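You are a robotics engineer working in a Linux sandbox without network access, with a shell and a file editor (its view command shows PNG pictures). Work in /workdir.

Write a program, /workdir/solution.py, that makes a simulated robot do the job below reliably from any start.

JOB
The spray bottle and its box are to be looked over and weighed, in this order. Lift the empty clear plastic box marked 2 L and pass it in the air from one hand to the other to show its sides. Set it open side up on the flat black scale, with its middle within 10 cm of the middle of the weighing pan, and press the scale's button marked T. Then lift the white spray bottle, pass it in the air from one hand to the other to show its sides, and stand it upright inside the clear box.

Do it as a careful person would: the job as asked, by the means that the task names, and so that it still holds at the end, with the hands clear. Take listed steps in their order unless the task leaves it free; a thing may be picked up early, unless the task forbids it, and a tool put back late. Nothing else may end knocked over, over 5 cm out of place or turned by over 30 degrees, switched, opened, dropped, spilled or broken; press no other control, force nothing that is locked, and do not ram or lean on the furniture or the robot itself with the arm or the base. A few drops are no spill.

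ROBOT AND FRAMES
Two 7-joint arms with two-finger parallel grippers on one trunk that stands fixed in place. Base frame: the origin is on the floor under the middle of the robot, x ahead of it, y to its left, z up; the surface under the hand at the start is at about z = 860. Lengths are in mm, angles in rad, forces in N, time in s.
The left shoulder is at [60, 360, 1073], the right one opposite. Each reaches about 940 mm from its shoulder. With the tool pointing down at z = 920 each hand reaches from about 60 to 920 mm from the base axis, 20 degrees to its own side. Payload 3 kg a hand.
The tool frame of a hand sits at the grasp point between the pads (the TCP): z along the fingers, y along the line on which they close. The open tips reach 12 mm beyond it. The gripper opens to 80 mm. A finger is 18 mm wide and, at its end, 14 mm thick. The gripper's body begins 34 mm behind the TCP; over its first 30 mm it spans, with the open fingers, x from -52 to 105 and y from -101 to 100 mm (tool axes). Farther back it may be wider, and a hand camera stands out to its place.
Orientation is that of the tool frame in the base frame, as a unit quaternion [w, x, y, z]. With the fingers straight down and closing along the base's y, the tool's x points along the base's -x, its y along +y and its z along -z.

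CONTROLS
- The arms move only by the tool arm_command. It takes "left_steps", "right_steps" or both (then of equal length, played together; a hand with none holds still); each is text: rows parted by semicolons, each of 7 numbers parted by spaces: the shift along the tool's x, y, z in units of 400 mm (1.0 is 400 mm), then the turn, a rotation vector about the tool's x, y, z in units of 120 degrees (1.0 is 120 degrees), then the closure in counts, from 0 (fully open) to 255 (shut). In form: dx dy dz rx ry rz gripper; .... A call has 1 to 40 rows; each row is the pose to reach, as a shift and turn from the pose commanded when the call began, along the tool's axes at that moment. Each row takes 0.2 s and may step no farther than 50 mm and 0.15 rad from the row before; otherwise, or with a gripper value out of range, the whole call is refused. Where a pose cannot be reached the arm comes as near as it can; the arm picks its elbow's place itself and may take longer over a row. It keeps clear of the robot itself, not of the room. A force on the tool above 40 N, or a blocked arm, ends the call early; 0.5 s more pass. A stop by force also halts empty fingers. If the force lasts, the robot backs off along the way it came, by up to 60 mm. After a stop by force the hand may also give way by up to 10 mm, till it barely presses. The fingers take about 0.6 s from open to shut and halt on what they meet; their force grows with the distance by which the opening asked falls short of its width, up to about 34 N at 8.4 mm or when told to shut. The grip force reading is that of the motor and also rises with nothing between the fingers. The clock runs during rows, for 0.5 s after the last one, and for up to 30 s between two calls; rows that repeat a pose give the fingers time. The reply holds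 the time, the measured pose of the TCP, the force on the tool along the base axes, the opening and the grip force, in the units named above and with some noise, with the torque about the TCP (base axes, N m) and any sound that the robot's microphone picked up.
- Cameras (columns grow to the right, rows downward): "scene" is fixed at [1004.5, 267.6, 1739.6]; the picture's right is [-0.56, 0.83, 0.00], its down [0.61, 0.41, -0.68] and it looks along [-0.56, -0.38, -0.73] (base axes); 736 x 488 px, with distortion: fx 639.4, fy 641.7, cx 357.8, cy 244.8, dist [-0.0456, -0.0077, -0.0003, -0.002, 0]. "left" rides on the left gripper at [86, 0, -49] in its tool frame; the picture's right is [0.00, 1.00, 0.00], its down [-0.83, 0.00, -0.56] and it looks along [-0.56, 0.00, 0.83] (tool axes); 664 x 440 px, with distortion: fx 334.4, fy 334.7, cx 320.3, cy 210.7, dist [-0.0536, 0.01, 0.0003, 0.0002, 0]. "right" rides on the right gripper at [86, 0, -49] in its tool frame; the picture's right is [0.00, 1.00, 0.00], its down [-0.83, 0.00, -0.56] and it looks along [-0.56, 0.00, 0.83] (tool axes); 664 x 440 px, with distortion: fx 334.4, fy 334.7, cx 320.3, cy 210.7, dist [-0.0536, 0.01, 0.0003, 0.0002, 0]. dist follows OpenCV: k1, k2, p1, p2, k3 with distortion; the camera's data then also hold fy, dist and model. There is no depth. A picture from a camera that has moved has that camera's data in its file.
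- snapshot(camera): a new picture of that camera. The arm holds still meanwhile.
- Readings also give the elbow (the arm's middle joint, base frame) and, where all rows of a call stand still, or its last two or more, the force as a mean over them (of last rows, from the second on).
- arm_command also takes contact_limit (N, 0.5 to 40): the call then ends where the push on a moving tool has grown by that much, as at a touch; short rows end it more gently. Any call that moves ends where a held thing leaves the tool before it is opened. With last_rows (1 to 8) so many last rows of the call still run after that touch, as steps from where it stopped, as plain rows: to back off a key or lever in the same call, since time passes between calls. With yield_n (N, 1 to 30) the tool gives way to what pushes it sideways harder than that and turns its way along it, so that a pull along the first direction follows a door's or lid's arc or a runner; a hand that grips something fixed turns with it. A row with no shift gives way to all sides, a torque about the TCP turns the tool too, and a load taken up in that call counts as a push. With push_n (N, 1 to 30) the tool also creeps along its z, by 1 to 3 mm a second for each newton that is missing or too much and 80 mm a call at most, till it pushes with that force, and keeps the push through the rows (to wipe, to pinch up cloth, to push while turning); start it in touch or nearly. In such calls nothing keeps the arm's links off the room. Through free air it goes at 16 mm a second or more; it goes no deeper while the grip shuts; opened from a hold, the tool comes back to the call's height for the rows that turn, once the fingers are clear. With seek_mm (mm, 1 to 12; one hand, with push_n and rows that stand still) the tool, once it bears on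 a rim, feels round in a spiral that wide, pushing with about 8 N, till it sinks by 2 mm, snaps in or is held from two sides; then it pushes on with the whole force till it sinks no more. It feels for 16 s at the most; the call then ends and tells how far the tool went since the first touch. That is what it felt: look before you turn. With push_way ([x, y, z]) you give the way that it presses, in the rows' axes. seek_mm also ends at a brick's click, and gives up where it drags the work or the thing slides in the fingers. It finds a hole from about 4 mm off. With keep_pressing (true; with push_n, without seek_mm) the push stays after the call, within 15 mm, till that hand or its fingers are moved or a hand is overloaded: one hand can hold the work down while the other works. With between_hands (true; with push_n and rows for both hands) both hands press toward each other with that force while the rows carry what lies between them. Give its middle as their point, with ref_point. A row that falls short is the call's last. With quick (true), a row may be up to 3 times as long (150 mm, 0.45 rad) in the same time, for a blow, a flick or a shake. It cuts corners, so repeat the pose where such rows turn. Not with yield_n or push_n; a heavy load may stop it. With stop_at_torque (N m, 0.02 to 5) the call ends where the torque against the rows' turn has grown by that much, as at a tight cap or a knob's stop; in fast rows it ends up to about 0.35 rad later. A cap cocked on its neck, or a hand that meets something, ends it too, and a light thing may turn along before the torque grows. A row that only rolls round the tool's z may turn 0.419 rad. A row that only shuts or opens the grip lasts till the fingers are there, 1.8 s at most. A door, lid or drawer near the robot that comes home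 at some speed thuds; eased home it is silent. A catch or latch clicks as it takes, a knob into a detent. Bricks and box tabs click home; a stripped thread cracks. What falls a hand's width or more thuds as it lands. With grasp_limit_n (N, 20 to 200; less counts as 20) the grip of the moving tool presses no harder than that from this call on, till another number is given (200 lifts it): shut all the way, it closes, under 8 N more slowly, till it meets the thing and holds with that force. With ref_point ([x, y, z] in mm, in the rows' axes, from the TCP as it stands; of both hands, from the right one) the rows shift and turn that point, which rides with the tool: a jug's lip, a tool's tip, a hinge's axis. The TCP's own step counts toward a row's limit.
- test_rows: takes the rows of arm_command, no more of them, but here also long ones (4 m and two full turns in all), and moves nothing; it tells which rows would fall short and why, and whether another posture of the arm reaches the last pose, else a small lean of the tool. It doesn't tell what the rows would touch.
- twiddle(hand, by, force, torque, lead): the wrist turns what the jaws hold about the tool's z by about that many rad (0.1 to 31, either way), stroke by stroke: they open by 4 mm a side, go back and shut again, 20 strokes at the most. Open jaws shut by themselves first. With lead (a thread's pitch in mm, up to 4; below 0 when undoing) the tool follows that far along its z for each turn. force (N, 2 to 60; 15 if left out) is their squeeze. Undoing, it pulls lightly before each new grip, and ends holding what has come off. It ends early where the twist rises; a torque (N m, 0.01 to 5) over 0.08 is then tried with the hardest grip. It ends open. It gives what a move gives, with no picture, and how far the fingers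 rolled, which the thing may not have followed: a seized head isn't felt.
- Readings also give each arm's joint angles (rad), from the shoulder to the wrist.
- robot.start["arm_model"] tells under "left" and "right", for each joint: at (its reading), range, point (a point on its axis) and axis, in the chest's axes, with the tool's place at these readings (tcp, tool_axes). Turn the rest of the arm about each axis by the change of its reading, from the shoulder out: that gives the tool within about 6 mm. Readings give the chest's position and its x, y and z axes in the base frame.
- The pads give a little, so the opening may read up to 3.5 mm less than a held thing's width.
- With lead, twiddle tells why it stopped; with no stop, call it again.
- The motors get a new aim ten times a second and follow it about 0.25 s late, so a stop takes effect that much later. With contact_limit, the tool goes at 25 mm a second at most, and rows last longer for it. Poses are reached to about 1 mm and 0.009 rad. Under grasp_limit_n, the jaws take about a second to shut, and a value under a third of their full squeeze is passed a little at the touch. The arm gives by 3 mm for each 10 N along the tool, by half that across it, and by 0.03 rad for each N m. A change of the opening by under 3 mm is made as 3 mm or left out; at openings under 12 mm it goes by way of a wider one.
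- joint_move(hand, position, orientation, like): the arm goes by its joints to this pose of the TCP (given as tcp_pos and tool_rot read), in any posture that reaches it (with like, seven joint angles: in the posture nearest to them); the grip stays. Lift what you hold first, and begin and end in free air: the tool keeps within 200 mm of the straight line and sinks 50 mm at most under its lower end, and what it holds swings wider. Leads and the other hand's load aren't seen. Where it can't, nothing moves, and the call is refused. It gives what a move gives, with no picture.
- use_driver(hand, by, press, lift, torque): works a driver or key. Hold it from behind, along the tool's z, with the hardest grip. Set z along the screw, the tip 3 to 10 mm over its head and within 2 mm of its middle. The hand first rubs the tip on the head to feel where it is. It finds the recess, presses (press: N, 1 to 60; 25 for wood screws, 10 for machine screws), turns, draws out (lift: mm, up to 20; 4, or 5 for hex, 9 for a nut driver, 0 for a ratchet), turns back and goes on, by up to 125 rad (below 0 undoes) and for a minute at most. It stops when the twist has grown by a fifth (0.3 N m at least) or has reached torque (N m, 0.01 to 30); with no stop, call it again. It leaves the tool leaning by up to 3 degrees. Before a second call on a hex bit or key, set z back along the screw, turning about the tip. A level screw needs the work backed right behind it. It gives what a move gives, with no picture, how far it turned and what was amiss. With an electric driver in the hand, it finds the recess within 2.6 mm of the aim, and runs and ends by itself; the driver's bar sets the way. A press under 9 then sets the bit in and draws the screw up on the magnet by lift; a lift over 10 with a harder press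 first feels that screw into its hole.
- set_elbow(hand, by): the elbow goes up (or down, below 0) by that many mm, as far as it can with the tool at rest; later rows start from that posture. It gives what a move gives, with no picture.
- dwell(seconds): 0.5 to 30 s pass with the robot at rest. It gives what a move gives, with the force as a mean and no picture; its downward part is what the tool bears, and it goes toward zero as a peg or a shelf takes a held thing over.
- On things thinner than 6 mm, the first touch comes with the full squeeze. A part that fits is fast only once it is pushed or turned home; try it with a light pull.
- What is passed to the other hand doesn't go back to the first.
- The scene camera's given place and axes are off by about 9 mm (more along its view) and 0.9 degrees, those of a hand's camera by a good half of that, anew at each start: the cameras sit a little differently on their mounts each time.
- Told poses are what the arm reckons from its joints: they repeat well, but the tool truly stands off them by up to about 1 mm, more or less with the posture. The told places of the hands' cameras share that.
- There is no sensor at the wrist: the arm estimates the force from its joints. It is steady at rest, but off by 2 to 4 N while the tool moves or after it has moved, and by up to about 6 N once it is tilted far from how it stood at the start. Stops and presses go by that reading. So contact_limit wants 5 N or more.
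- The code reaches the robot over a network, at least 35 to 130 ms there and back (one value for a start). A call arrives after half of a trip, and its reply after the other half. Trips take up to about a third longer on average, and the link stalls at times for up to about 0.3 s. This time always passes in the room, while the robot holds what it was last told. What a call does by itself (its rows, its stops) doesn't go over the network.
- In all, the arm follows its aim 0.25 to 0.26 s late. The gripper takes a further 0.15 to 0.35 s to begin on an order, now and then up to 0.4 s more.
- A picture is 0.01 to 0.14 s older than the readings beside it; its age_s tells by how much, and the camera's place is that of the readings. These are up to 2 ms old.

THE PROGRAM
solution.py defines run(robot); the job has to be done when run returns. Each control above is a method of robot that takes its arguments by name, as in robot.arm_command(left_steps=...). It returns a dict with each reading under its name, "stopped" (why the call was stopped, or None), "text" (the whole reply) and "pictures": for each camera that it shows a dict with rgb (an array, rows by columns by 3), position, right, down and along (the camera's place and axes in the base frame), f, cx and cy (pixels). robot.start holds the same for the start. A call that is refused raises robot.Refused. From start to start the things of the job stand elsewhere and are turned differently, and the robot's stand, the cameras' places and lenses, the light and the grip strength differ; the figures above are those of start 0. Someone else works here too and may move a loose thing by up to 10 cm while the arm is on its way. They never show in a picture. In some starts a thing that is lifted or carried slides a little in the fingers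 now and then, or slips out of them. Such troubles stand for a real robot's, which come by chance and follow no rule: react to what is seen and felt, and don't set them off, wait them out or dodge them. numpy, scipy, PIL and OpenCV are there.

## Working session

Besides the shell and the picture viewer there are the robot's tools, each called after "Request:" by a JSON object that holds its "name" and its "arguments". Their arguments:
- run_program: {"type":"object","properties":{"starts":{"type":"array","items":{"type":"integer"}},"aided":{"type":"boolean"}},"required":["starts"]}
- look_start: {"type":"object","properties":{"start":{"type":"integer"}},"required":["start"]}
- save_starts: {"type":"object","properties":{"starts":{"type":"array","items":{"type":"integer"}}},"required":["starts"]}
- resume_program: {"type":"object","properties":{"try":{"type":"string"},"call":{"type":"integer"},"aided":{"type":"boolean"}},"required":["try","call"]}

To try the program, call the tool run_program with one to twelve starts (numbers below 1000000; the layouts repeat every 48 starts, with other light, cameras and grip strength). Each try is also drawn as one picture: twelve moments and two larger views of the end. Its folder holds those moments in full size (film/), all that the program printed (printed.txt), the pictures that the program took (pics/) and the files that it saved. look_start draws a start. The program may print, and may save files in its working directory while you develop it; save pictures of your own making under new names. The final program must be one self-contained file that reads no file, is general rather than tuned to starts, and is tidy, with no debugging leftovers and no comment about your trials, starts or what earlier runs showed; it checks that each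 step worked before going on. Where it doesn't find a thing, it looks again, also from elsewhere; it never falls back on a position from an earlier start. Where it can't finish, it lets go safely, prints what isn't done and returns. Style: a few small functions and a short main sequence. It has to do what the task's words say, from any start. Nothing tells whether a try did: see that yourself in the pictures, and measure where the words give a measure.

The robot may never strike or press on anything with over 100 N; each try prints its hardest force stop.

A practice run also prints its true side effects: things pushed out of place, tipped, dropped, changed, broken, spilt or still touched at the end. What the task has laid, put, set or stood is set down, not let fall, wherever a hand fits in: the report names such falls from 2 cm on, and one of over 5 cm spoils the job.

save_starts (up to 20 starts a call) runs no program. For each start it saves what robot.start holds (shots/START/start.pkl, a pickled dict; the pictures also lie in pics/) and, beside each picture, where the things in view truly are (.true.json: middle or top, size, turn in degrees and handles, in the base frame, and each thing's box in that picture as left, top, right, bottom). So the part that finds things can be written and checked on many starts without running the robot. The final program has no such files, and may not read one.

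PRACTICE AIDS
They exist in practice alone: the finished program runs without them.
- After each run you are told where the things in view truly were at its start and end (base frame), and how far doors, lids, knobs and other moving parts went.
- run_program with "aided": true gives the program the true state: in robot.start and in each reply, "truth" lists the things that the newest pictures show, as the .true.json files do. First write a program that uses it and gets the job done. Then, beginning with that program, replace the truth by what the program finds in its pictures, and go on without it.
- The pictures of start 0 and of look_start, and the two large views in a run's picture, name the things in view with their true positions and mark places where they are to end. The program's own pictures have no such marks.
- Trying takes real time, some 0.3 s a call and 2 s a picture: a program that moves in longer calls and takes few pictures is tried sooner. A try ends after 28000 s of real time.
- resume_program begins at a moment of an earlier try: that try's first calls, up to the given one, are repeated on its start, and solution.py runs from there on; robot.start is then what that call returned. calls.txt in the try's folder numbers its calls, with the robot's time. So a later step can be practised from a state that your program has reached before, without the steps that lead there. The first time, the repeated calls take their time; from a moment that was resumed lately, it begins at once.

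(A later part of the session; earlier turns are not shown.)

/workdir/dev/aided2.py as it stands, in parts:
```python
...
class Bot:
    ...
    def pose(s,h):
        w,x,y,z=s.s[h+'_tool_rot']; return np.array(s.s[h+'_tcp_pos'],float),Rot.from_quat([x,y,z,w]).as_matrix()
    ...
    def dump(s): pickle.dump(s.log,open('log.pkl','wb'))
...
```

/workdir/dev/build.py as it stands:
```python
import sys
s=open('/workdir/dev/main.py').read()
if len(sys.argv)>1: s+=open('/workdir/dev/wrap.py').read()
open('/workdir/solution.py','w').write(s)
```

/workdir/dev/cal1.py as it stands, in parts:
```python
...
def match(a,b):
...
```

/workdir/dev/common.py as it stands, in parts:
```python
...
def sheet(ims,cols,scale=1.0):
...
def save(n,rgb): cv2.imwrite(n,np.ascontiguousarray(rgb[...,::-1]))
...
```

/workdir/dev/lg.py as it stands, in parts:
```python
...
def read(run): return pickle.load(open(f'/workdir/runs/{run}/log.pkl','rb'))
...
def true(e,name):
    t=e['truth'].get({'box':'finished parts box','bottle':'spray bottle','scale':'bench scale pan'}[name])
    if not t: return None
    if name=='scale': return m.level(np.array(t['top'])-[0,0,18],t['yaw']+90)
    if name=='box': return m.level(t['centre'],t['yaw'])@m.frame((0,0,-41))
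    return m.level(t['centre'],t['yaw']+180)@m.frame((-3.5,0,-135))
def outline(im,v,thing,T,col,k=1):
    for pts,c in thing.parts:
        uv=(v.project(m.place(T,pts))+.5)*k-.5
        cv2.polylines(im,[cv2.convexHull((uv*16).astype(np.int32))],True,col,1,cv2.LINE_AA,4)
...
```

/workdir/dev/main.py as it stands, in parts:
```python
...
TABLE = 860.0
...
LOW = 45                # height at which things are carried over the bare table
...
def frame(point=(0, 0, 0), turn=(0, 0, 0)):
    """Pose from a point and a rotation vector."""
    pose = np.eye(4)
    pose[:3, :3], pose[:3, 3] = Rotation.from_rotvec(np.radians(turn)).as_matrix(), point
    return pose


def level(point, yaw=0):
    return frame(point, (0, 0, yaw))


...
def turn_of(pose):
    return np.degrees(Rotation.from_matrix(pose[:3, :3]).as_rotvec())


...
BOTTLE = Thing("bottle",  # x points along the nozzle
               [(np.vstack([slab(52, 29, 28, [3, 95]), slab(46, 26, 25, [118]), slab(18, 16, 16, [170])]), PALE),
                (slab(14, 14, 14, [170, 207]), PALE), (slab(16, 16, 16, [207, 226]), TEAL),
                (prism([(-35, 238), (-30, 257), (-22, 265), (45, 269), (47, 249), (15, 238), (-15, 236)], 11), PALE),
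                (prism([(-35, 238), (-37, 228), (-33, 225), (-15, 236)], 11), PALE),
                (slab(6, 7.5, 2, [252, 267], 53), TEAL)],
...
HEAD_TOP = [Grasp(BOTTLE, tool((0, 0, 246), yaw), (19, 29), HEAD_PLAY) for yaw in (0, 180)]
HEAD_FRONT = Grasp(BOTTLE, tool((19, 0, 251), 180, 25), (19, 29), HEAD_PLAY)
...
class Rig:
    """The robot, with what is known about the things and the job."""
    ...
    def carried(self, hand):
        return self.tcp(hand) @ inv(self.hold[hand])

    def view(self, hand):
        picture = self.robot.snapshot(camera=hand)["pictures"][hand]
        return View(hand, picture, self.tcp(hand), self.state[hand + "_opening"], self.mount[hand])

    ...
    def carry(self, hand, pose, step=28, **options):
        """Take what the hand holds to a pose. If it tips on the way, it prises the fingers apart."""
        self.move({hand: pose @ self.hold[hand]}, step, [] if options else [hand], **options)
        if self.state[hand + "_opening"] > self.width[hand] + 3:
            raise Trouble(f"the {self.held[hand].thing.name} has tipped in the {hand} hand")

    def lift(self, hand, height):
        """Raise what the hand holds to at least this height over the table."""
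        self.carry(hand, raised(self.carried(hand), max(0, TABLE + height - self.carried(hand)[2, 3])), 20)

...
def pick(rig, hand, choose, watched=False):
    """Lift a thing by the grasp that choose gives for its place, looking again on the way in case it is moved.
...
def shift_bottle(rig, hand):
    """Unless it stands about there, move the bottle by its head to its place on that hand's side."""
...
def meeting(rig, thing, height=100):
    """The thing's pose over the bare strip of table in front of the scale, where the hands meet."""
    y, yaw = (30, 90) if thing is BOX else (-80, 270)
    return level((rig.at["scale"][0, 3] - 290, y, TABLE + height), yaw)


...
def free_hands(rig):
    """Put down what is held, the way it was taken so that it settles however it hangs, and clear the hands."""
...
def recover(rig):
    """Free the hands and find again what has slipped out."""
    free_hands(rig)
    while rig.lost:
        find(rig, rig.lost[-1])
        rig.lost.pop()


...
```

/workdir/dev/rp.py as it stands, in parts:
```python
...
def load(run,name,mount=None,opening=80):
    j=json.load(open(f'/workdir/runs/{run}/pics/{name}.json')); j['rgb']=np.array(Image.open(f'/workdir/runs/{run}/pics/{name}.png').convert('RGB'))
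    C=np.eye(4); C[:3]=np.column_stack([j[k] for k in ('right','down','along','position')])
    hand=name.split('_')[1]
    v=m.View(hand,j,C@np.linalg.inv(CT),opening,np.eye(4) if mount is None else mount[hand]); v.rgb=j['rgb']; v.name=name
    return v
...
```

```bash
cd /workdir; cut -c1-200 runs/042_start226/printed.txt | grep -v '^ *$' | head -90
```

```text
  r 173.8 [ 493  -99 1211] e0/0.5 Fz -9.0 op 23.6 q 0.7 -0.3 -0.2 2.1 0.4 1.2 -1.2  
  l 175.4 [ 336   77 1299] e0/0.3 Fz -0.8 op 80.0 q 0.4 -0.8 0.3 2.3 0.3 1.2 -0.2  
FIT v0 bottle (493 -82 960 y-90 t0.4) -> (492 -111 931 y-90 t6.2) q0.60/0.60 true [493.0, -100.0, 1064.0] y90.0 t6 ERR [-0.4  0.6  1.9]
FIT v0 bottle (493 -82 960 y-90 t0.4) -> (492 -111 930 y-90 t6.3) q0.61/0.61 true [493.0, -100.0, 1064.0] y90.0 t6 ERR [-0.1 -0.2  0.9]
FIT v0 bottle (493 -82 960 y-90 t0.4) -> (491 -110 931 y-90 t6.4) q0.60/0.60 true [493.0, -100.0, 1064.0] y90.0 t6 ERR [-1.4  1.7  2. ]
HOLD [ 19.    0.4 279.6] off 28.6 mm [ 0.1 -5.8  0. ]
Trouble while trying to pass the bottle from the right hand to the left: injected
  l 178.8 [ 440  371 1300] e1/0.6 Fz 0.3 op 80.0 q -0.1 -0.5 0.0 2.0 0.0 1.7 -0.0  
  r 180.4 [ 494 -100 1211] e0/0.3 Fz -8.6 op 23.6 q 0.7 -0.3 -0.2 2.1 0.3 1.2 -1.2  
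  r 182.1 [ 494  -99 1211] e1/0.3 Fz -7.9 op 23.6 q 0.7 -0.3 -0.2 2.1 0.4 1.2 -1.2  
  r 184.1 [ 493  -99 1156] e1/0.3 Fz -7.1 op 23.6 q 0.7 -0.3 -0.2 2.2 0.4 1.0 -1.3  
  r 185.7 [ 493  -99 1146] e48/0.4 Fz -7.8 op 23.6 q 0.7 -0.3 -0.2 2.2 0.4 1.0 -1.3 6 stopped in row 5 (right hand): TOUCH
  r 187.1 [ 493 -100 1146] e48/0.4 Fz -7.4 op 23.6 q 0.7 -0.3 -0.2 2.2 0.4 1.0 -1.3 9 stopped in row 4 (right hand): TOUCH
  r 189.1 [ 493  -99 1146] e1/0.1 Fz -2.1 op 80.0 q 0.7 -0.3 -0.2 2.2 0.4 1.0 -1.3  
  r 191.5 [ 493 -146 1256] e1/0.1 Fz -2.1 op 80.0 q 0.6 -0.3 -0.3 2.0 0.3 1.3 -1.3  
  r 195.5 [ 440 -370 1300] e1/0.4 Fz -0.5 op 80.0 q 0.1 -0.5 -0.1 2.0 -0.0 1.7 0.0  
STEP pass_bottle
  r 199.5 [ 493  -79 1270] e1/0.5 Fz -0.3 op 80.0 q 0.5 -0.1 0.1 1.7 0.0 1.6 -1.0  
FIT v1 bottle (493 -80 860 y-90 t0.0) -> (491 -108 860 y-89 t0.0) q0.85/0.60 true [492.0, -114.0, 995.0] y91.0 t0 ERR [-1.4  2.2 -0. ]
DETECT v1 bottle (491 -108 860 y-89 t0.0) ['0.85/0.60', '0.83/0.59', '0.83/0.59', '0.28/0.28', '0.84/0.60', '0.07/0.07', '0.75/0.41', '0.16/0.16', '0.73/0.39'] true [492.0, -114.0, 995.0] y91.0 t0
  r 202.3 [ 490 -108 1270] e1/0.3 Fz -1.3 op 80.0 q 0.5 -0.2 0.1 1.8 0.0 1.6 -1.1  
FIT v2 bottle (491 -108 860 y-89 t0.0) -> (490 -110 860 y-89 t0.0) q0.80/0.80 true [492.0, -114.0, 995.0] y91.0 t0 ERR [-1.5  0.6  0. ]
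  r 204.3 [ 491 -108 1226] e1/0.3 Fz 0.4 op 80.0 q 0.5 -0.2 0.1 1.9 0.0 1.4 -1.1  
FIT v3 bottle (490 -110 860 y-89 t0.0) -> (491 -110 860 y-89 t0.0) q0.78/0.78 true [492.0, -114.0, 995.0] y91.0 t0 ERR [-1.4  0.9  0. ]
  r 206.3 [ 491 -108 1161] e1/0.1 Fz -0.5 op 80.0 q 0.5 -0.2 0.1 2.1 0.0 1.3 -1.1  
FIT v4 bottle (491 -110 860 y-89 t0.0) -> (490 -110 860 y-89 t0.0) q0.82/0.82 true [492.0, -114.0, 995.0] y91.0 t0 ERR [-1.5  0.4  0. ]
  r 209.5 [ 491 -109 1106] e1/0.3 Fz 0.2 op 80.0 q 0.5 -0.2 0.1 2.2 0.0 1.1 -1.1 14 
  r 212.0 [ 491 -109 1106] e1/0.1 Fz 0.2 op 24.0 q 0.5 -0.2 0.1 2.2 0.0 1.1 -1.1  
  r 214.7 [ 491 -109 1151] e1/0.4 Fz -9.5 op 23.8 q 0.5 -0.2 0.1 2.1 0.0 1.2 -1.1  
  r 216.4 [ 492 -108 1150] e1/0.0 Fz -9.0 op 23.8 q 0.5 -0.2 0.1 2.1 0.0 1.2 -1.1  
  r 221.0 [ 522 -549 1149] e1/0.2 Fz -8.1 op 23.8 q 0.1 -0.2 -0.5 2.1 -0.1 1.3 -1.5  
  r 223.0 [ 522 -549 1130] e37/0.2 Fz -6.3 op 23.8 q 0.1 -0.2 -0.5 2.1 -0.1 1.2 -1.5 6 stopped in row 7 (right hand): TOUCH
  r 224.4 [ 523 -549 1130] e37/0.2 Fz -6.4 op 23.8 q 0.1 -0.2 -0.5 2.1 -0.1 1.2 -1.5 9 stopped in row 4 (right hand): TOUCH
  r 226.6 [ 523 -549 1131] e0/0.0 Fz -0.5 op 80.0 q 0.1 -0.2 -0.5 2.1 -0.1 1.2 -1.5  
  r 229.0 [ 522 -549 1250] e0/0.0 Fz -1.6 op 80.0 q 0.1 -0.2 -0.5 1.8 -0.1 1.5 -1.5  
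FIT v5 bottle (523 -550 860 y-110 t0.0) -> (517 -548 860 y-111 t0.0) q0.79/0.79 true [517.0, -552.0, 995.0] y70.0 t0 ERR [-0.8  0.9  0. ]
  r 231.4 [ 493 -613 1270] e1/0.3 Fz -0.4 op 80.0 q 0.1 -0.1 -0.7 1.7 0.3 1.7 -1.8  
FIT v6 bottle (517 -548 860 y-111 t0.0) -> (517 -548 860 y-111 t0.0) q0.69/0.50 true [517.0, -552.0, 995.0] y70.0 t0 ERR [-1.  1.  0.]
  r 233.4 [ 493 -614 1220] e1/0.2 Fz -1.6 op 80.0 q 0.1 -0.2 -0.7 1.8 0.3 1.5 -1.9  
FIT v7 bottle (517 -548 860 y-111 t0.0) -> (517 -548 860 y-111 t0.0) q0.72/0.57 true [517.0, -552.0, 995.0] y70.0 t0 ERR [-1.3  0.5  0. ]
  r 235.5 [ 502 -588 1161] e0/0.2 Fz -1.0 op 80.0 q 0.1 -0.2 -0.6 2.0 0.3 1.4 -1.9  
FIT v8 bottle (517 -548 860 y-111 t0.0) -> (517 -548 860 y-111 t0.0) q0.68/0.54 true [517.0, -552.0, 995.0] y70.0 t0 ERR [-1.5  0.7  0. ]
  r 238.7 [ 510 -566 1111] e1/0.3 Fz -1.3 op 80.0 q 0.1 -0.2 -0.6 2.1 0.3 1.2 -1.9 14 
  r 240.9 [ 510 -567 1111] e1/0.1 Fz -1.5 op 24.0 q 0.1 -0.2 -0.6 2.1 0.3 1.2 -1.9  
  r 243.1 [ 511 -566 1156] e1/0.3 Fz -10.0 op 23.8 q 0.1 -0.2 -0.6 2.1 0.3 1.3 -1.8  
  r 247.9 [ 492  -99 1156] e1/0.3 Fz -9.3 op 23.8 q 0.4 -0.3 -0.0 2.2 0.5 1.0 -1.3  
  r 249.9 [ 492  -99 1212] e1/0.1 Fz -9.6 op 23.8 q 0.4 -0.3 -0.0 2.1 0.4 1.2 -1.3  
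  r 251.5 [ 492  -99 1212] e1/0.3 Fz -9.6 op 23.8 q 0.4 -0.3 -0.0 2.1 0.4 1.2 -1.3  
  l 254.6 [ 337   77 1299] e1/0.5 Fz -2.4 op 80.0 q 0.4 -0.8 0.3 2.3 0.3 1.2 -0.2  
FIT v9 bottle (493 -80 960 y-90 t0.2) -> (492 -83 940 y-90 t0.5) q0.60/0.60 true [492.0, -84.0, 1074.0] y90.0 t0 ERR [ 0.3 -1.   0.6]
FIT v9 bottle (493 -80 960 y-90 t0.2) -> (493 -83 939 y-90 t0.5) q0.60/0.60 true [492.0, -84.0, 1074.0] y90.0 t0 ERR [ 0.7 -1.2  0.4]
FIT v9 bottle (493 -80 960 y-90 t0.2) -> (492 -82 940 y-90 t0.6) q0.59/0.59 true [492.0, -84.0, 1074.0] y90.0 t0 ERR [-0.4 -0.   1.2]
HOLD [ 19.2   0.8 271.4] off 20.5 mm [-0.  -0.6 -0.2]
  l 258.3 [ 494   22 1218] e1/0.4 Fz -0.9 op 80.0 q 1.1 -0.3 -0.6 2.3 1.3 0.9 -1.8  
  l 262.6 [ 493  -63 1188] e1/0.5 Fz 0.1 op 80.0 q 1.1 -0.1 -0.5 2.2 1.5 0.8 -1.9 14 
  l 264.6 [ 492  -63 1188] e1/0.3 Fz 0.2 op 24.0 q 1.1 -0.1 -0.5 2.2 1.5 0.8 -1.9  
  r 266.8 [ 493  -99 1212] e1/0.3 Fz -1.6 op 80.0 q 0.4 -0.3 -0.0 2.1 0.4 1.2 -1.3  
STEP stand_bottle
  r 269.2 [ 493 -146 1321] e1/0.3 Fz -1.2 op 80.0 q 0.4 -0.3 -0.1 1.8 0.4 1.5 -1.3  
  r 273.3 [ 440 -370 1301] e1/0.2 Fz 0.4 op 80.0 q -0.1 -0.5 0.0 2.0 0.0 1.7 -0.0  
  l 275.5 [ 494  -63 1248] e2/0.3 Fz -9.7 op 24.0 q 1.1 -0.2 -0.5 2.1 1.3 0.8 -1.8  
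  l 277.7 [ 494   37 1248] e1/0.5 Fz -8.9 op 24.0 q 1.0 -0.4 -0.5 2.3 1.2 0.9 -1.8  
  r 280.5 [ 648 -271 1291] e1/0.3 Fz -2.1 op 80.0 q 0.1 0.0 0.0 1.5 0.2 1.4 -0.7  
FIT v10 box (787 -116 878 y126 t0.0) -> (787 -115 878 y126 t0.0) q0.70/0.70 true [787.0, -116.0, 919.0] y-54.0 t0 ERR [0.3 0.8 0. ]
  l 284.3 [ 764  -86 1243] e3/0.6 Fz -10.0 op 24.0 q 1.0 0.6 -0.6 1.3 1.5 0.4 -1.3  
FIT v11 bottle (774 -98 994 y-46 t0.6) -> (773 -96 994 y-46 t1.0) q0.64/0.64 true [777.0, -100.0, 1129.0] y135.0 t1 ERR [0.1 0.4 0.3]
FIT v11 bottle (774 -98 994 y-46 t0.6) -> (773 -96 994 y-46 t1.0) q0.64/0.64 true [777.0, -100.0, 1129.0] y135.0 t1 ERR [0.1 0.5 0.2]
FIT v11 bottle (774 -98 994 y-46 t0.6) -> (772 -96 994 y-46 t1.0) q0.64/0.64 true [777.0, -100.0, 1129.0] y135.0 t1 ERR [0.1 0.6 0.4]
HOLD [-17.1  -0.  248.4] off 0.6 mm [-0.  -0.5 -0. ]
FIT v11 box (787 -115 878 y126 t0.0) -> (787 -114 878 y125 t0.0) q0.61/0.61 true [787.0, -116.0, 919.0] y-54.0 t0 ERR [-0.   1.6  0. ]
  l 287.0 [ 765  -86 1160] e1/0.1 Fz -9.6 op 24.0 q 1.0 0.6 -0.5 1.4 1.8 0.3 -1.6  
FIT v12 bottle (777 -98 912 y-46 t0.1) -> (780 -99 911 y-46 t0.8) q0.68/0.68 true [779.0, -101.0, 1046.0] y134.0 t0 ERR [ 1.7  0.1 -0.1]
FIT v12 bottle (777 -98 912 y-46 t0.1) -> (780 -99 911 y-46 t0.8) q0.68/0.68 true [779.0, -101.0, 1046.0] y134.0 t0 ERR [1.5 0.1 0. ]
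FIT v12 bottle (777 -98 912 y-46 t0.1) -> (781 -99 910 y-46 t0.9) q0.68/0.68 true [779.0, -101.0, 1046.0] y134.0 t0 ERR [ 2.3  0.4 -0.6]
HOLD [-16.9  -0.5 249.7] off 0.8 mm [ 0.   0.3 -0.2]
  l 289.9 [ 764  -87 1132] e12/0.6 Fz -6.2 op 24.0 q 1.0 0.6 -0.5 1.4 1.9 0.3 -1.7 6 stopped in row 10 (left hand): TOUCH
  l 292.1 [ 764  -87 1132] e0/0.6 Fz -2.3 op 79.6 q 1.0 0.6 -0.5 1.4 1.9 0.3 -1.7  
  l 294.5 [ 692  -13 1180] e1/0.4 Fz -2.9 op 79.6 q 1.0 0.2 -0.5 1.8 1.9 0.3 -1.9  
STEP check_end
  l 296.5 [ 692  -14 1270] e1/0.4 Fz -3.5 op 79.6 q 1.0 0.2 -0.5 1.7 1.5 0.3 -1.5  
  l 300.4 [ 440  369 1304] e4/0.4 Fz 0.7 op 79.6 q 0.5 -0.6 -0.3 2.0 -0.2 1.7 0.2  
FIT v13 bottle (775 -99 882 y-46 t0.0) -> (776 -96 882 y-47 t0.0) q0.63/0.63 true [778.0, -100.0, 1017.0] y134.0 t0 ERR [0.1 1.  0. ]
  l 302.2 [ 441  370 1300] e1/0.3 Fz 1.0 op 79.6 q 0.5 -0.6 -0.4 2.0 -0.2 1.7 0.2  
  r 305.0 [ 440 -372 1301] e2/0.3 Fz -1.1 op 80.0 q -0.0 -0.5 0.0 2.0 0.0 1.7 -0.0  
Done: the bottle stands in the tared box on the scale.
```

View /workdir/runs/042_start226/film.png

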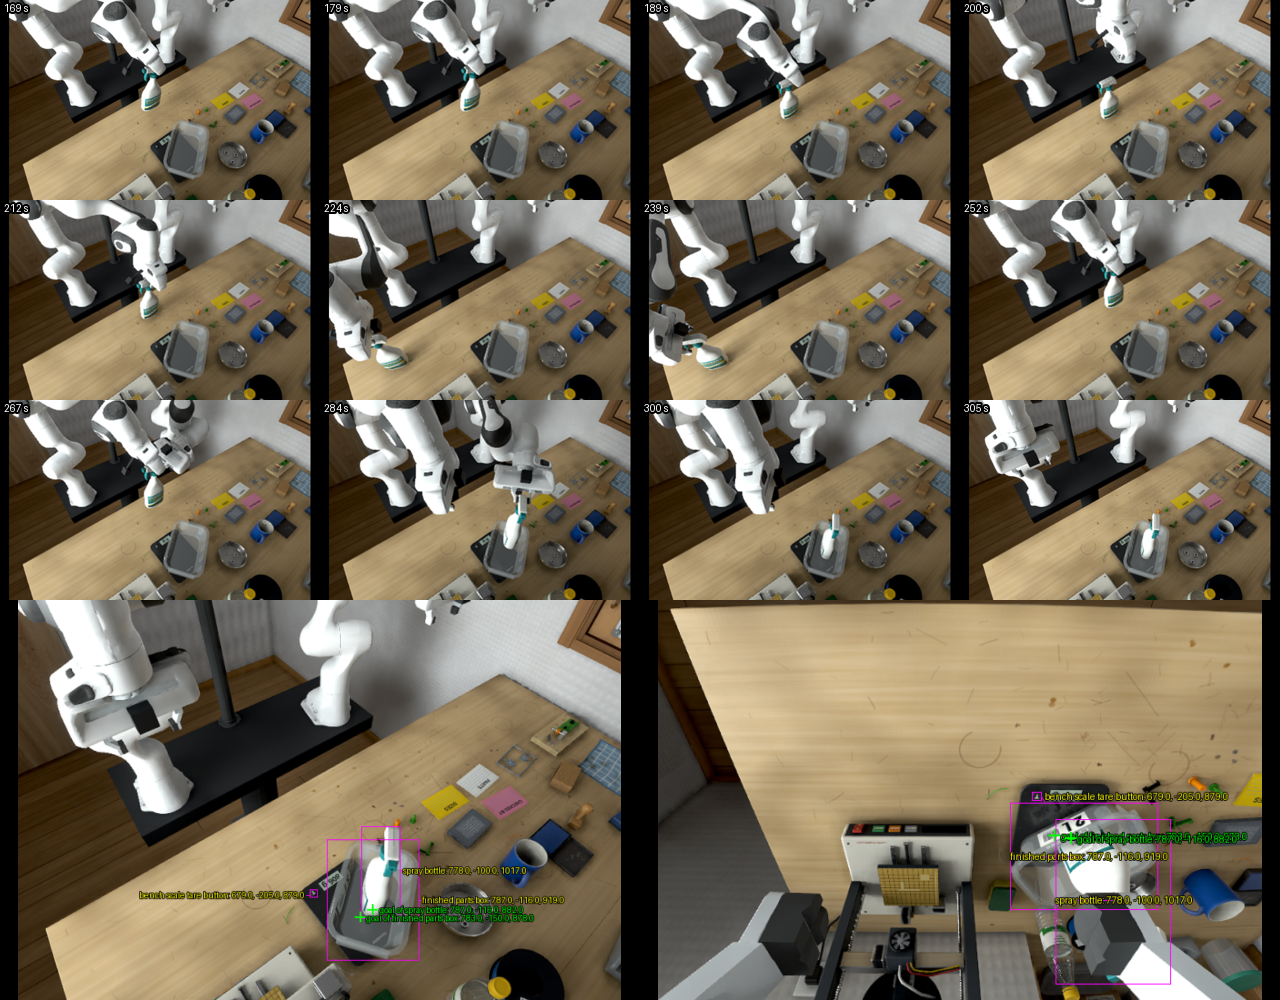

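```bash
cd /workdir; python3 - <<'E'
import glob,re
for f in sorted(glob.glob('runs/0*/printed.txt')):
    tag=f.split('/')[1]
    if int(tag[:3])<14: continue
    step='';out=[];seen=set()
    for l in open(f):
        if l.startswith('STEP'): step=l.split()[1]
        m=re.match(r'FIT (v\d+) (bottle|box) \((\S+) (\S+) (\S+) y\S+ t(\S+)\) -> \((\S+) (\S+) (\S+) y\S+ t(\S+)\) q([\d.]+)',l)
        if m and int(m.group(5))>890 and (m.group(1),m.group(2)) not in seen:
            seen.add((m.group(1),m.group(2)))
            dz=int(m.group(9))-int(m.group(5))
            if dz<-4 or float(m.group(10))>5: out.append(f'{step}:{m.group(2)} dz{dz} t{m.group(10)}')
        m=re.match(r'  ([lr]) .* e(\d+)/.* (6|9) stopped.*TOUCH',l)
        if m and int(m.group(2))>17: out.append(f'{step}:touch{m.group(1)} {int(m.group(2))-12}')
        if l.startswith('Trouble') and 'inject' not in l and 'slipped' in l: out.append('SLIP '+step+' '+l.split(': ')[1].strip()[4:10])
    if out: print(tag,out[:8])
E
cat dev/rp.py | head -40
```

```text
015_start49 ['set_box:box dz-5 t1.6']
015_start53 ['pass_bottle:bottle dz-23 t7.3', 'pass_bottle:bottle dz-3 t5.2']
015_start59 ['clear_way:touchr 15', 'clear_way:touchr 15', 'clear_way:touchr 15', 'clear_way:touchr 15', 'clear_way:touchr 15', 'clear_way:touchr 15', 'clear_way:touchr 15', 'clear_way:touchr 15']
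016_start65 ['pass_box:box dz-12 t3.7', 'pass_bottle:bottle dz-26 t3.6']
016_start67 ['SLIP pass_bottle bottle']
016_start69 ['set_box:box dz-9 t6.0']
017_start75 ['pass_box:box dz-7 t3.5']
017_start78 ['SLIP pass_box box sl', 'pass_box:box dz-9 t1.9']
017_start80 ['clear_way:touchr 23', 'clear_way:touchr 23']
017_start81 ['set_box:box dz-7 t3.4']
017_start82 ['set_box:box dz-7 t3.4']
018_start75 ['SLIP pass_box box sl', 'SLIP stand_bottle bottle']
018_start76 ['SLIP set_box box sl']
018_start78 ['SLIP set_box box sl', 'SLIP pass_bottle bottle']
018_start79 ['set_box:box dz-7 t4.1', 'SLIP stand_bottle bottle']
018_start80 ['SLIP clear_way bottle', 'SLIP pass_bottle bottle']
018_start82 ['set_box:box dz-6 t3.9', 'set_box:box dz5 t6.1', 'set_box:touchr 19', 'set_box:touchr 13']
019_start93 ['SLIP  box sl']
024_start75 ['set_box:box dz-5 t3.9']
024_start76 ['SLIP set_box box sl']
024_start78 ['pass_box:box dz-7 t3.4']
024_start79 ['set_box:touchr 7']
024_start80 ['SLIP pass_bottle bottle', 'SLIP pass_bottle bottle']
024_start82 ['set_box:box dz-8 t2.4', 'set_box:touchr 8', 'set_box:touchr 8', 'stand_bottle:bottle dz-28 t0.9']
031_start24 ['pass_box:touchl 7']
031_start47 ['pass_box:box dz-13 t3.7']
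032_start24 ['set_box:touchr 7']
032_start33 ['set_box:box dz-6 t4.4']
032_start47 ['pass_box:box dz-7 t2.1']
033_start75 ['pass_box:box dz-11 t4.9', 'SLIP pass_box box sl', 'pass_box:box dz-9 t3.8', 'SLIP stand_bottle bottle']
033_start76 ['SLIP set_box box sl']
035_start214 ['SLIP  bottle', 'SLIP  bottle', 'SLIP  box sl']
036_start227 ['SLIP  bottle']
037_start226 [':bottle dz-30 t6.2', ':touchr 36', ':touchr 36', ':touchr 36', ':touchr 35', ':touchr 36', ':touchr 35', ':touchr 35']
038_start226 [':bottle dz-30 t6.2']
039_start226 ['SLIP  bottle']
040_start226 [':bottle dz-30 t6.2']
041_start226 ['SLIP  bottle']
042_start226 [':bottle dz-29 t6.2', ':touchr 36', ':touchr 36', 'pass_bottle:touchr 25', 'pass_bottle:touchr 25', 'pass_bottle:bottle dz-20 t0.5']
"""Rebuild views from the pictures of a clean run."""
import sys, json, glob, os; sys.path.insert(0,'/workdir/dev')
import numpy as np, cv2, main as m
from PIL import Image
from common import sheet, save
from lg import outline
def cam_in_tool():
    j=json.load(open('/workdir/start0/pics/000_left.json'))
    C=np.eye(4); C[:3]=np.column_stack([j[k] for k in ('right','down','along','position')])
    T=m.tool((516.8,142.9,1229.9))
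    return np.linalg.inv(T)@C
CT=cam_in_tool()
def load(run,name,mount=None,opening=80):
    j=json.load(open(f'/workdir/runs/{run}/pics/{name}.json')); j['rgb']=np.array(Image.open(f'/workdir/runs/{run}/pics/{name}.png').convert('RGB'))
    C=np.eye(4); C[:3]=np.column_stack([j[k] for k in ('right','down','along','position')])
    hand=name.split('_')[1]
    v=m.View(hand,j,C@np.linalg.inv(CT),opening,np.eye(4) if mount is None else mount[hand]); v.rgb=j['rgb']; v.name=name
    return v
def names(run):
    return [os.path.basename(f)[:-4] for f in sorted(glob.glob(f'/workdir/runs/{run}/pics/*.png')) if not os.path.basename(f).startswith('000')]
def mounts(run):
    import pickle
    f=f'/workdir/out/mount_{run}.pkl'
    if os.path.exists(f): return pickle.load(open(f,'rb'))
    mt=m.calibrate([load(run,n) for n in names(run)[:8]]); pickle.dump(mt,open(f,'wb')); return mt
```

```bash
cd /workdir; for r in 016_start67 018_start80 033_start75 024_start80; do echo "== $r"; grep -v '^FIT' runs/$r/printed.txt | grep -B5 -A0 'bottle slipped' | cut -c1-110 | sed 's/ q .*//' ; done; echo; echo == 024_82; grep -A22 'STEP stand_bottle' runs/024_start82/printed.txt | cut -c1-130 | sed 's/ q -\?[0-9].*//' | head -30
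```

```text
== 016_start67
  r 150.6 [ 452 -612 1225] e6/0.6 Fz 1.0 op 79.7
  r 152.7 [ 461 -586 1166] e6/0.6 Fz 0.0 op 79.7
  r 155.9 [ 469 -566 1116] e5/0.7 Fz 0.1 op 79.7
  r 158.2 [ 469 -565 1116] e5/0.6 Fz 0.1 op 23.9
  r 160.0 [ 469 -565 1157] e3/0.7 Fz -0.7 op 0.0
Trouble while trying to pass the bottle from the right hand to the left: the bottle slipped out of the right h
== 018_start80
  r 32.4 [ 448 -268 1106] e0/0.2 Fz 0.9 op 80.1
  r 34.3 [ 448 -268 1106] e1/0.2 Fz 1.0 op 24.0
  r 36.5 [ 448 -269 1151] e0/0.2 Fz -6.8 op 23.8
  l 38.8 [ 440  371 1300] e1/0.4 Fz 1.1 op 80.1
  r 40.4 [ 470 -350 1152] e206/61.7 Fz 1.7 op 0.0
Trouble while trying to stand the bottle out of the way to the scale: the bottle slipped out of the right hand
--
  r 174.6 [ 516 -568 1155] e1/0.1 Fz -6.3 op 24.0
  r 179.3 [ 494  -99 1157] e1/0.2 Fz -7.8 op 24.0
  r 181.2 [ 495 -100 1212] e1/0.0 Fz -7.3 op 24.0
INJECT drop right
  r 184.7 [ 495 -100 1212] e1/0.1 Fz -0.3 op 0.0
Trouble while trying to pass the bottle from the right hand to the left: the bottle slipped out of the right h
== 033_start75
  l 506.1 [ 492  288 1128] e1/0.3 Fz 1.0 op 80.0
  r 506.1 [ 414   10 1247] e1/0.3 Fz 0.6 op 80.0
  l 508.7 [ 491  247 1109] e1/0.4 Fz 1.6 op 80.0
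  l 510.6 [ 491  248 1109] e1/0.2 Fz 2.6 op 23.9
  l 512.4 [ 491  248 1151] e3/0.3 Fz 0.9 op 0.0
Trouble while trying to stand the bottle in the box: the bottle slipped out of the left hand
== 024_start80
  r 151.6 [ 500 -614 1221] e1/0.3 Fz 1.5 op 80.1
  r 153.5 [ 509 -587 1162] e1/0.3 Fz 1.0 op 80.1
  r 156.6 [ 518 -566 1112] e1/0.2 Fz 1.0 op 80.1
  r 158.6 [ 518 -566 1112] e1/0.2 Fz 0.8 op 24.0
  r 160.3 [ 518 -566 1155] e1/0.3 Fz 0.2 op 0.0
Trouble while trying to pass the bottle from the right hand to the left: the bottle slipped out of the right h
--
  r 184.9 [ 515 -570 1111] e0/0.4 Fz 2.9 op 24.0
  r 187.1 [ 516 -570 1156] e1/0.2 Fz -7.0 op 24.0
  r 191.8 [ 492  -99 1157] e1/0.2 Fz -7.1 op 24.0
INJECT drop right
  r 195.3 [ 493  -99 1156] e1/0.1 Fz 0.6 op 0.0
Trouble while trying to pass the bottle from the right hand to the left: the bottle slipped out of the right h

== 024_82
STEP stand_bottle
  r 196.4 [ 493 -146 1318] e3/0.3 Fz -4.0 op 80.1
  r 200.4 [ 440 -370 1299] e1/0.2 Fz -1.3 op 80.1
  l 202.5 [ 495  -63 1247] e2/0.1 Fz -10.8 op 24.0
  l 204.7 [ 493   37 1247] e2/0.3 Fz -9.3 op 24.0
  r 207.5 [ 648 -270 1289] e2/0.4 Fz -1.4 op 80.1
FIT v26 box (793 -112 878 y126 t0.0) -> (792 -111 878 y126 t0.0) q0.67/0.67 true [793.0, -113.0, 919.0] y-54.0 t0 ERR [-0.6  1.7 -
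  l 211.5 [ 769  -83 1244] e2/0.2 Fz -9.3 op 24.0
FIT v27 bottle (780 -95 995 y-46 t0.2) -> (774 -90 997 y-46 t2.2) q0.69/0.69 true [782.0, -97.0, 1131.0] y134.0 t2 ERR [-1.2  0.8 
FIT v27 bottle (780 -95 995 y-46 t0.2) -> (775 -90 997 y-46 t2.2) q0.69/0.69 true [782.0, -97.0, 1131.0] y134.0 t2 ERR [-1.   1.  
FIT v27 bottle (780 -95 995 y-46 t0.2) -> (774 -91 998 y-47 t2.2) q0.69/0.69 true [782.0, -97.0, 1131.0] y134.0 t2 ERR [-1.4  0.6 
FIT v27 box (792 -111 878 y126 t0.0) -> (792 -112 878 y126 t0.0) q0.60/0.60 true [793.0, -113.0, 919.0] y-54.0 t0 ERR [-1.5  1.4 -
  l 214.3 [ 769  -81 1157] e2/0.4 Fz -9.6 op 24.0
INJECT drop left
  l 218.1 [ 769  -81 1158] e1/0.4 Fz -1.2 op 24.0
FIT v28 bottle (783 -94 912 y-46 t0.3) -> (784 -94 884 y-46 t0.9) q0.61/0.61 true [784.0, -96.0, 1017.0] y135.0 t0 ERR [ 0.1 -0.3 
FIT v28 bottle (783 -94 912 y-46 t0.3) -> (785 -95 883 y-46 t1.3) q0.62/0.62 true [784.0, -96.0, 1017.0] y135.0 t0 ERR [ 0.9 -0.2 
FIT v28 bottle (783 -94 912 y-46 t0.3) -> (784 -95 885 y-46 t1.0) q0.61/0.61 true [784.0, -96.0, 1017.0] y135.0 t0 ERR [-0.  -0.7 
  l 220.1 [ 771  -83 1184] e1/0.4 Fz -10.0 op 24.0
FIT v29 bottle (783 -95 911 y-46 t0.4) -> (767 -79 910 y-46 t4.4) q0.69/0.69 true [778.0, -90.0, 1042.0] y134.0 t5 ERR [-1.6  0.3 
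FIT v29 bottle (783 -95 911 y-46 t0.4) -> (767 -79 910 y-46 t4.5) q0.69/0.69 true [778.0, -90.0, 1042.0] y134.0 t5 ERR [-1.5  0.4 
FIT v29 bottle (783 -95 911 y-46 t0.4) -> (766 -79 910 y-47 t4.6) q0.68/0.68 true [778.0, -90.0, 1042.0] y134.0 t5 ERR [-1.9  0.1 
  l 222.2 [ 771  -82 1184] e2/0.4 Fz -10.6 op 24.0
```

```bash
cd /workdir; cp dev/main.py dev/main_v10.py
cat > dev/probe_loop.py <<'E'

# ======== dev probe: repeat the bottle's picks and carries, from 036_start226 call 81
_init0=Rig.__init__
def _init(s,robot):
    _init0(s,robot)
    s.mount={'left':frame((2.15,3.03,8.36),(-0.18,0.22,-0.05)),'right':frame((0.18,2.33,4.36),(0.31,0.09,-0.06))}
    s.at={'scale':level((783,-150,860),0),'box':level((787,-116,878),126),'bottle':level((523,-550,860),250)}
    s.aside={'right':level((523,-550,860),250),'left':frame((0,300,0))@meeting(s,BOTTLE,0)}
    s.held['right'],s.hold['right'],s.width['right'],s.closure['right']=HEAD_FRONT,HEAD_FRONT.pose,23.9,255
Rig.__init__=_init
_carry0=Rig.carry
def _carry(s,hand,*a,**k):
    _carry0(s,hand,*a,**k)
    if k: return
    v=s.view(hand); t=_TR.get('spray bottle')
    if t: print('SLIDE %.0f tilt %s at z %.0f op %.1f'%(s.carried(hand)[2,3]+135-t['centre'][2],t['tilt'],s.carried(hand)[2,3]-TABLE,s.state[hand+'_opening']),'TOP' if s.held[hand] in HEAD_TOP[:0] or s.held[hand].pose[2,3]<247 else 'FRONT')
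Rig.carry=_carry
def run(robot):
    rig=Rig(robot)
    try:
        free_hands(rig)
        for n in range(7):
            try:
                print('CYCLE',n)
                recover(rig)
                shift_bottle(rig,'right')
                pick(rig,'right',lambda:(HEAD_FRONT,rig.at['bottle']))
                rig.carry('right',meeting(rig,BOTTLE,LOW))
                rig.lift('right',100)
            except Trouble as why:
                print('Trouble',why)
                if 'standing' in str(why): break
    finally: _pk.dump(_LOG,open('log.pkl','wb')); print(' '*3000)
E
python3 dev/build.py dev; cat dev/probe_loop.py >> solution.py
```

```text
(no output)
```

Request:
{"name": "resume_program", "arguments": {"try": "036_start226", "call": 81, "aided": true}}

```text
start 226: the program ran to its end; ended at 594 s after 264 calls; force stops 0; side effects: spray is still touched; picture: runs/043_start226/film.png
truly, at the start (base frame, mm): finished parts box middle [472.0, 138.0, 901.0], turned -63.0 degrees; bench scale pan top [783.0, -150.0, 878.0], turned -90.0 degrees; bench scale tare button middle [679.0, -205.0, 879.0], slid to -0.0 (shut 0.0, open 2.0); spray bottle middle [425.0, -212.0, 995.0], turned -82.0 degrees; tray top [472.0, 138.0, 864.0], turned -63.0 degrees; spray bottle trigger middle [420.0, -175.0, 1085.0], turned to -0.0 degrees (shut 0.0, open 20.0); thick printed peg middle [655.0, 105.0, 875.0], turned -90.0 degrees; printed peg middle [670.0, 155.0, 875.0], turned -90.0 degrees; printed hook middle [681.0, 34.0, 864.0], turned -140.0 degrees; printed hook middle [751.0, 121.0, 864.0], turned -65.0 degrees; index card middle [680.0, 285.0, 861.0], turned -94.0 degrees; printed test cube middle [760.0, 15.0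, 870.0], turned -75.0 degrees; printed base plate middle [785.0, 265.0, 866.0], turned -86.0 degrees; print head middle [891.0, -451.0, 1080.0], slid to 90.0 (shut 0.0, open 100.0); filament scrap middle [683.0, -278.0, 861.0], turned -60.0 degrees; printer file button middle [752.0, -444.0, 889.0], slid to -0.0 (shut 0.0, open 2.0)
truly, at the end (base frame, mm): finished parts box middle [787.0, -116.0, 919.0], turned -54.0 degrees; bench scale pan top [783.0, -150.0, 878.0], turned -90.0 degrees; bench scale tare button middle [679.0, -205.0, 879.0], slid to -0.0 (shut 0.0, open 2.0); spray bottle middle [494.0, -83.0, 1097.0], turned 90.0 degrees; tray top [787.0, -116.0, 882.0], turned -54.0 degrees; spray bottle trigger middle [494.0, -120.0, 1187.0], turned to -0.0 degrees (shut 0.0, open 20.0); printed hook middle [681.0, 34.0, 864.0], turned -140.0 degrees; thick printed peg middle [655.0, 105.0, 875.0], turned -90.0 degrees; bench scale middle [765.0, -150.0, 869.0], turned -90.0 degrees; printed test cube middle [760.0, 15.0, 870.0], turned -75.0 degrees
truly, parts that move: bench scale tare button slides from 0 (shut) to 2 (open) mm: -0 at the start, -0 to -0 on the way, -0 at the end; spray bottle trigger turns from 0 (shut) to 20 (open) degrees: -0 at the start, -0 to -0 on the way, -0 at the end; print head slides from 0 (shut) to 100 (open) mm: 90 at the start, 90 to 90 on the way, 90 at the end; printer file button slides from 0 (shut) to 2 (open) mm: -0 at the start, -0 to -0 on the way, -0 at the end; printer power switch turns from -11 (shut) to 11 (open) degrees: -11 at the start, -11 to -11 on the way, -11 at the end; print bed slides from -32 (shut) to 32 (open) mm: 0 at the start, 0 to 0 on the way, 0 at the end; printer print button slides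 from 0 (shut) to 2 (open) mm: -0 at the start, -0 to -0 on the way, -0 at the end; printer heat button slides from 0 (shut) to 2 (open) mm: -0 at the start, -0 to -0 on the way, -0 at the end
```

```bash
cd /workdir; grep -E '^(SLIDE|CYCLE|Trouble)' runs/043_start226/printed.txt | awk '/CYCLE/{printf "\n%s: ",$0;next} /Trouble/{printf "[%s] ",$0;next} {printf "%s%s/t%s@%s ",substr($NF,1,1),$2,$4,$7}'; echo
```

```text
F32/t6@101 F31/t6@100 F32/t7@45 
CYCLE 0: T-0/t0@45 T-0/t0@45 T-0/t0@43 T-0/t0@43 F1/t0@46 F1/t0@43 F0/t0@98 
CYCLE 1: F0/t0@96 F0/t0@94 F1/t0@43 T0/t0@44 T0/t0@44 T-1/t0@43 T-1/t0@43 F0/t0@45 F0/t0@43 F1/t0@98 
CYCLE 2: F1/t0@97 F1/t0@96 F1/t0@44 [Trouble the bottle slipped out of the right hand] 
CYCLE 3: T19/t0@45 T19/t0@45 T19/t1@45 T19/t1@45 F0/t0@45 F0/t0@43 F-0/t0@100 
CYCLE 4: F0/t0@100 F0/t0@100 F0/t0@44 T-0/t0@45 T0/t0@45 T1/t0@45 T1/t0@45 F-0/t0@45 F0/t0@45 F0/t0@100 
CYCLE 5: F-0/t0@100 F0/t0@99 F-0/t0@45 T0/t0@45 T0/t0@45 T0/t0@45 T0/t0@45 F31/t6@44 [Trouble the bottle slipped out of the right hand] 
CYCLE 6: T-0/t0@45 T-0/t0@45 T0/t0@44 T0/t0@44 F0/t0@45 F0/t0@47 F0/t1@102 
```

```bash
cd /workdir; cat dev/lg.py; cat > dev/t20.py <<'E'
import sys,pickle; sys.path.insert(0,'/workdir/dev')
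import numpy as np, cv2, main as m
from PIL import Image
L=pickle.load(open('/workdir/runs/043_start226/log.pkl','rb'))
held=[(i,e) for i,e in enumerate(L) if e['opening']<30]
print(len(L),len(held))
rows=[]
for i,e in held:
    t=e['truth'].get('spray bottle'); lean=np.degrees(np.arccos(-e['tcp'][2,2]))
    rows.append((i,round(e['tcp'][2,3]-t['centre'][2]+135),round(lean),t['tilt']))
print(rows)
E
python3 dev/t20.py
```

```text
import sys; sys.path.insert(0,'/workdir/dev')
import pickle, numpy as np, cv2, main as m
from common import sheet, save
TH={'box':m.BOX,'bottle':m.BOTTLE,'scale':m.SCALE}
def read(run): return pickle.load(open(f'/workdir/runs/{run}/log.pkl','rb'))
def view(e): return m.View(e['hand'],e['pic'],e['tcp'],e['opening'],e['mount'])
def true(e,name):
    t=e['truth'].get({'box':'finished parts box','bottle':'spray bottle','scale':'bench scale pan'}[name])
    if not t: return None
    if name=='scale': return m.level(np.array(t['top'])-[0,0,18],t['yaw']+90)
    if name=='box': return m.level(t['centre'],t['yaw'])@m.frame((0,0,-41))
    return m.level(t['centre'],t['yaw']+180)@m.frame((-3.5,0,-135))
def outline(im,v,thing,T,col,k=1):
    for pts,c in thing.parts:
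        uv=(v.project(m.place(T,pts))+.5)*k-.5
        cv2.polylines(im,[cv2.convexHull((uv*16).astype(np.int32))],True,col,1,cv2.LINE_AA,4)
def show(e,n,fits=True):
    v=view(e); im=e['pic']['rgb'].copy()
    if fits:
        for name in {f[0] for f in e['fits']}:
            f=max((f for f in e['fits'] if f[0]==name),key=lambda f:f[3]); outline(im,v,TH[name],f[2],(255,0,0))
    cv2.putText(im,'v%s'%n,(5,28),0,.9,(255,0,255),2); return im
if __name__=='__main__':
    L=read(sys.argv[1]); ns=[int(a) for a in sys.argv[2:]]
    save('/workdir/out/a.png',sheet([show(L[n],n) for n in ns],min(3,len(ns)),.9 if len(ns)>2 else 1.2))
103 55
[(0, 282, 25, 6), (1, 283, 25, 6), (2, 283, 25, 7), (7, 246, 0, 0), (8, 246, 0, 0), (9, 246, 0, 0), (10, 246, 0, 0), (15, 252, 25, 0), (16, 252, 25, 0), (17, 251, 25, 0), (18, 252, 24, 0), (19, 251, 25, 0), (20, 252, 25, 0), (24, 246, 0, 0), (25, 246, 0, 0), (26, 245, 0, 0), (27, 245, 0, 0), (32, 252, 25, 0), (33, 251, 25, 0), (34, 252, 25, 0), (35, 252, 25, 0), (36, 252, 25, 0), (37, 252, 25, 0), (45, 265, 0, 0), (46, 265, 0, 0), (47, 264, 0, 1), (48, 264, 0, 1), (53, 251, 25, 0), (54, 251, 25, 0), (55, 251, 25, 0), (56, 251, 25, 0), (57, 252, 25, 0), (58, 252, 25, 0), (62, 246, 0, 0), (63, 246, 0, 0), (64, 247, 0, 0), (65, 247, 0, 0), (70, 251, 25, 0), (71, 251, 25, 0), (72, 251, 25, 0), (73, 251, 25, 0), (74, 251, 25, 0), (75, 251, 25, 0), (79, 246, 0, 0), (80, 246, 0, 0), (81, 246, 0, 0), (82, 246, 0, 0), (87, 282, 25, 6), (92, 246, 0, 0), (93, 246, 0, 0), (94, 246, 0, 0), (95, 246, 0, 0), (100, 251, 25, 0), (101, 251, 25, 0), (102, 251, 26, 1)]
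```

```bash
cd /workdir; cat > dev/t21.py <<'E'
import sys; sys.path.insert(0,'/workdir/dev')
import numpy as np, cv2, main as m, lg
from common import sheet, save
L=lg.read('043_start226')
ims=[]
for n,g in ((7,m.HEAD_TOP),(45,m.HEAD_TOP),(15,[m.HEAD_FRONT]),(87,[m.HEAD_FRONT])):
    e=L[n]; v=lg.view(e); im=e['pic']['rgb'].copy(); T=lg.true(e,'bottle')
    gr=min(g,key=lambda g:np.linalg.norm(m.turn_of(np.linalg.inv(T@g.pose)@e['tcp'])))
    print(n,np.round(m.turn_of(gr.pose)))
    lg.outline(im,v,m.BOTTLE,e['tcp']@np.linalg.inv(gr.pose),(255,0,0)); cv2.putText(im,'v%s'%n,(5,28),0,.9,(255,0,255),2); ims.append(im)
save('/workdir/out/a.png',sheet(ims,2,1.0))
E
python3 dev/t21.py
```

```text
7 [-180.    0.    0.]
45 [-180.    0.    0.]
15 [-176.    0.   39.]
87 [-176.    0.   39.]
```

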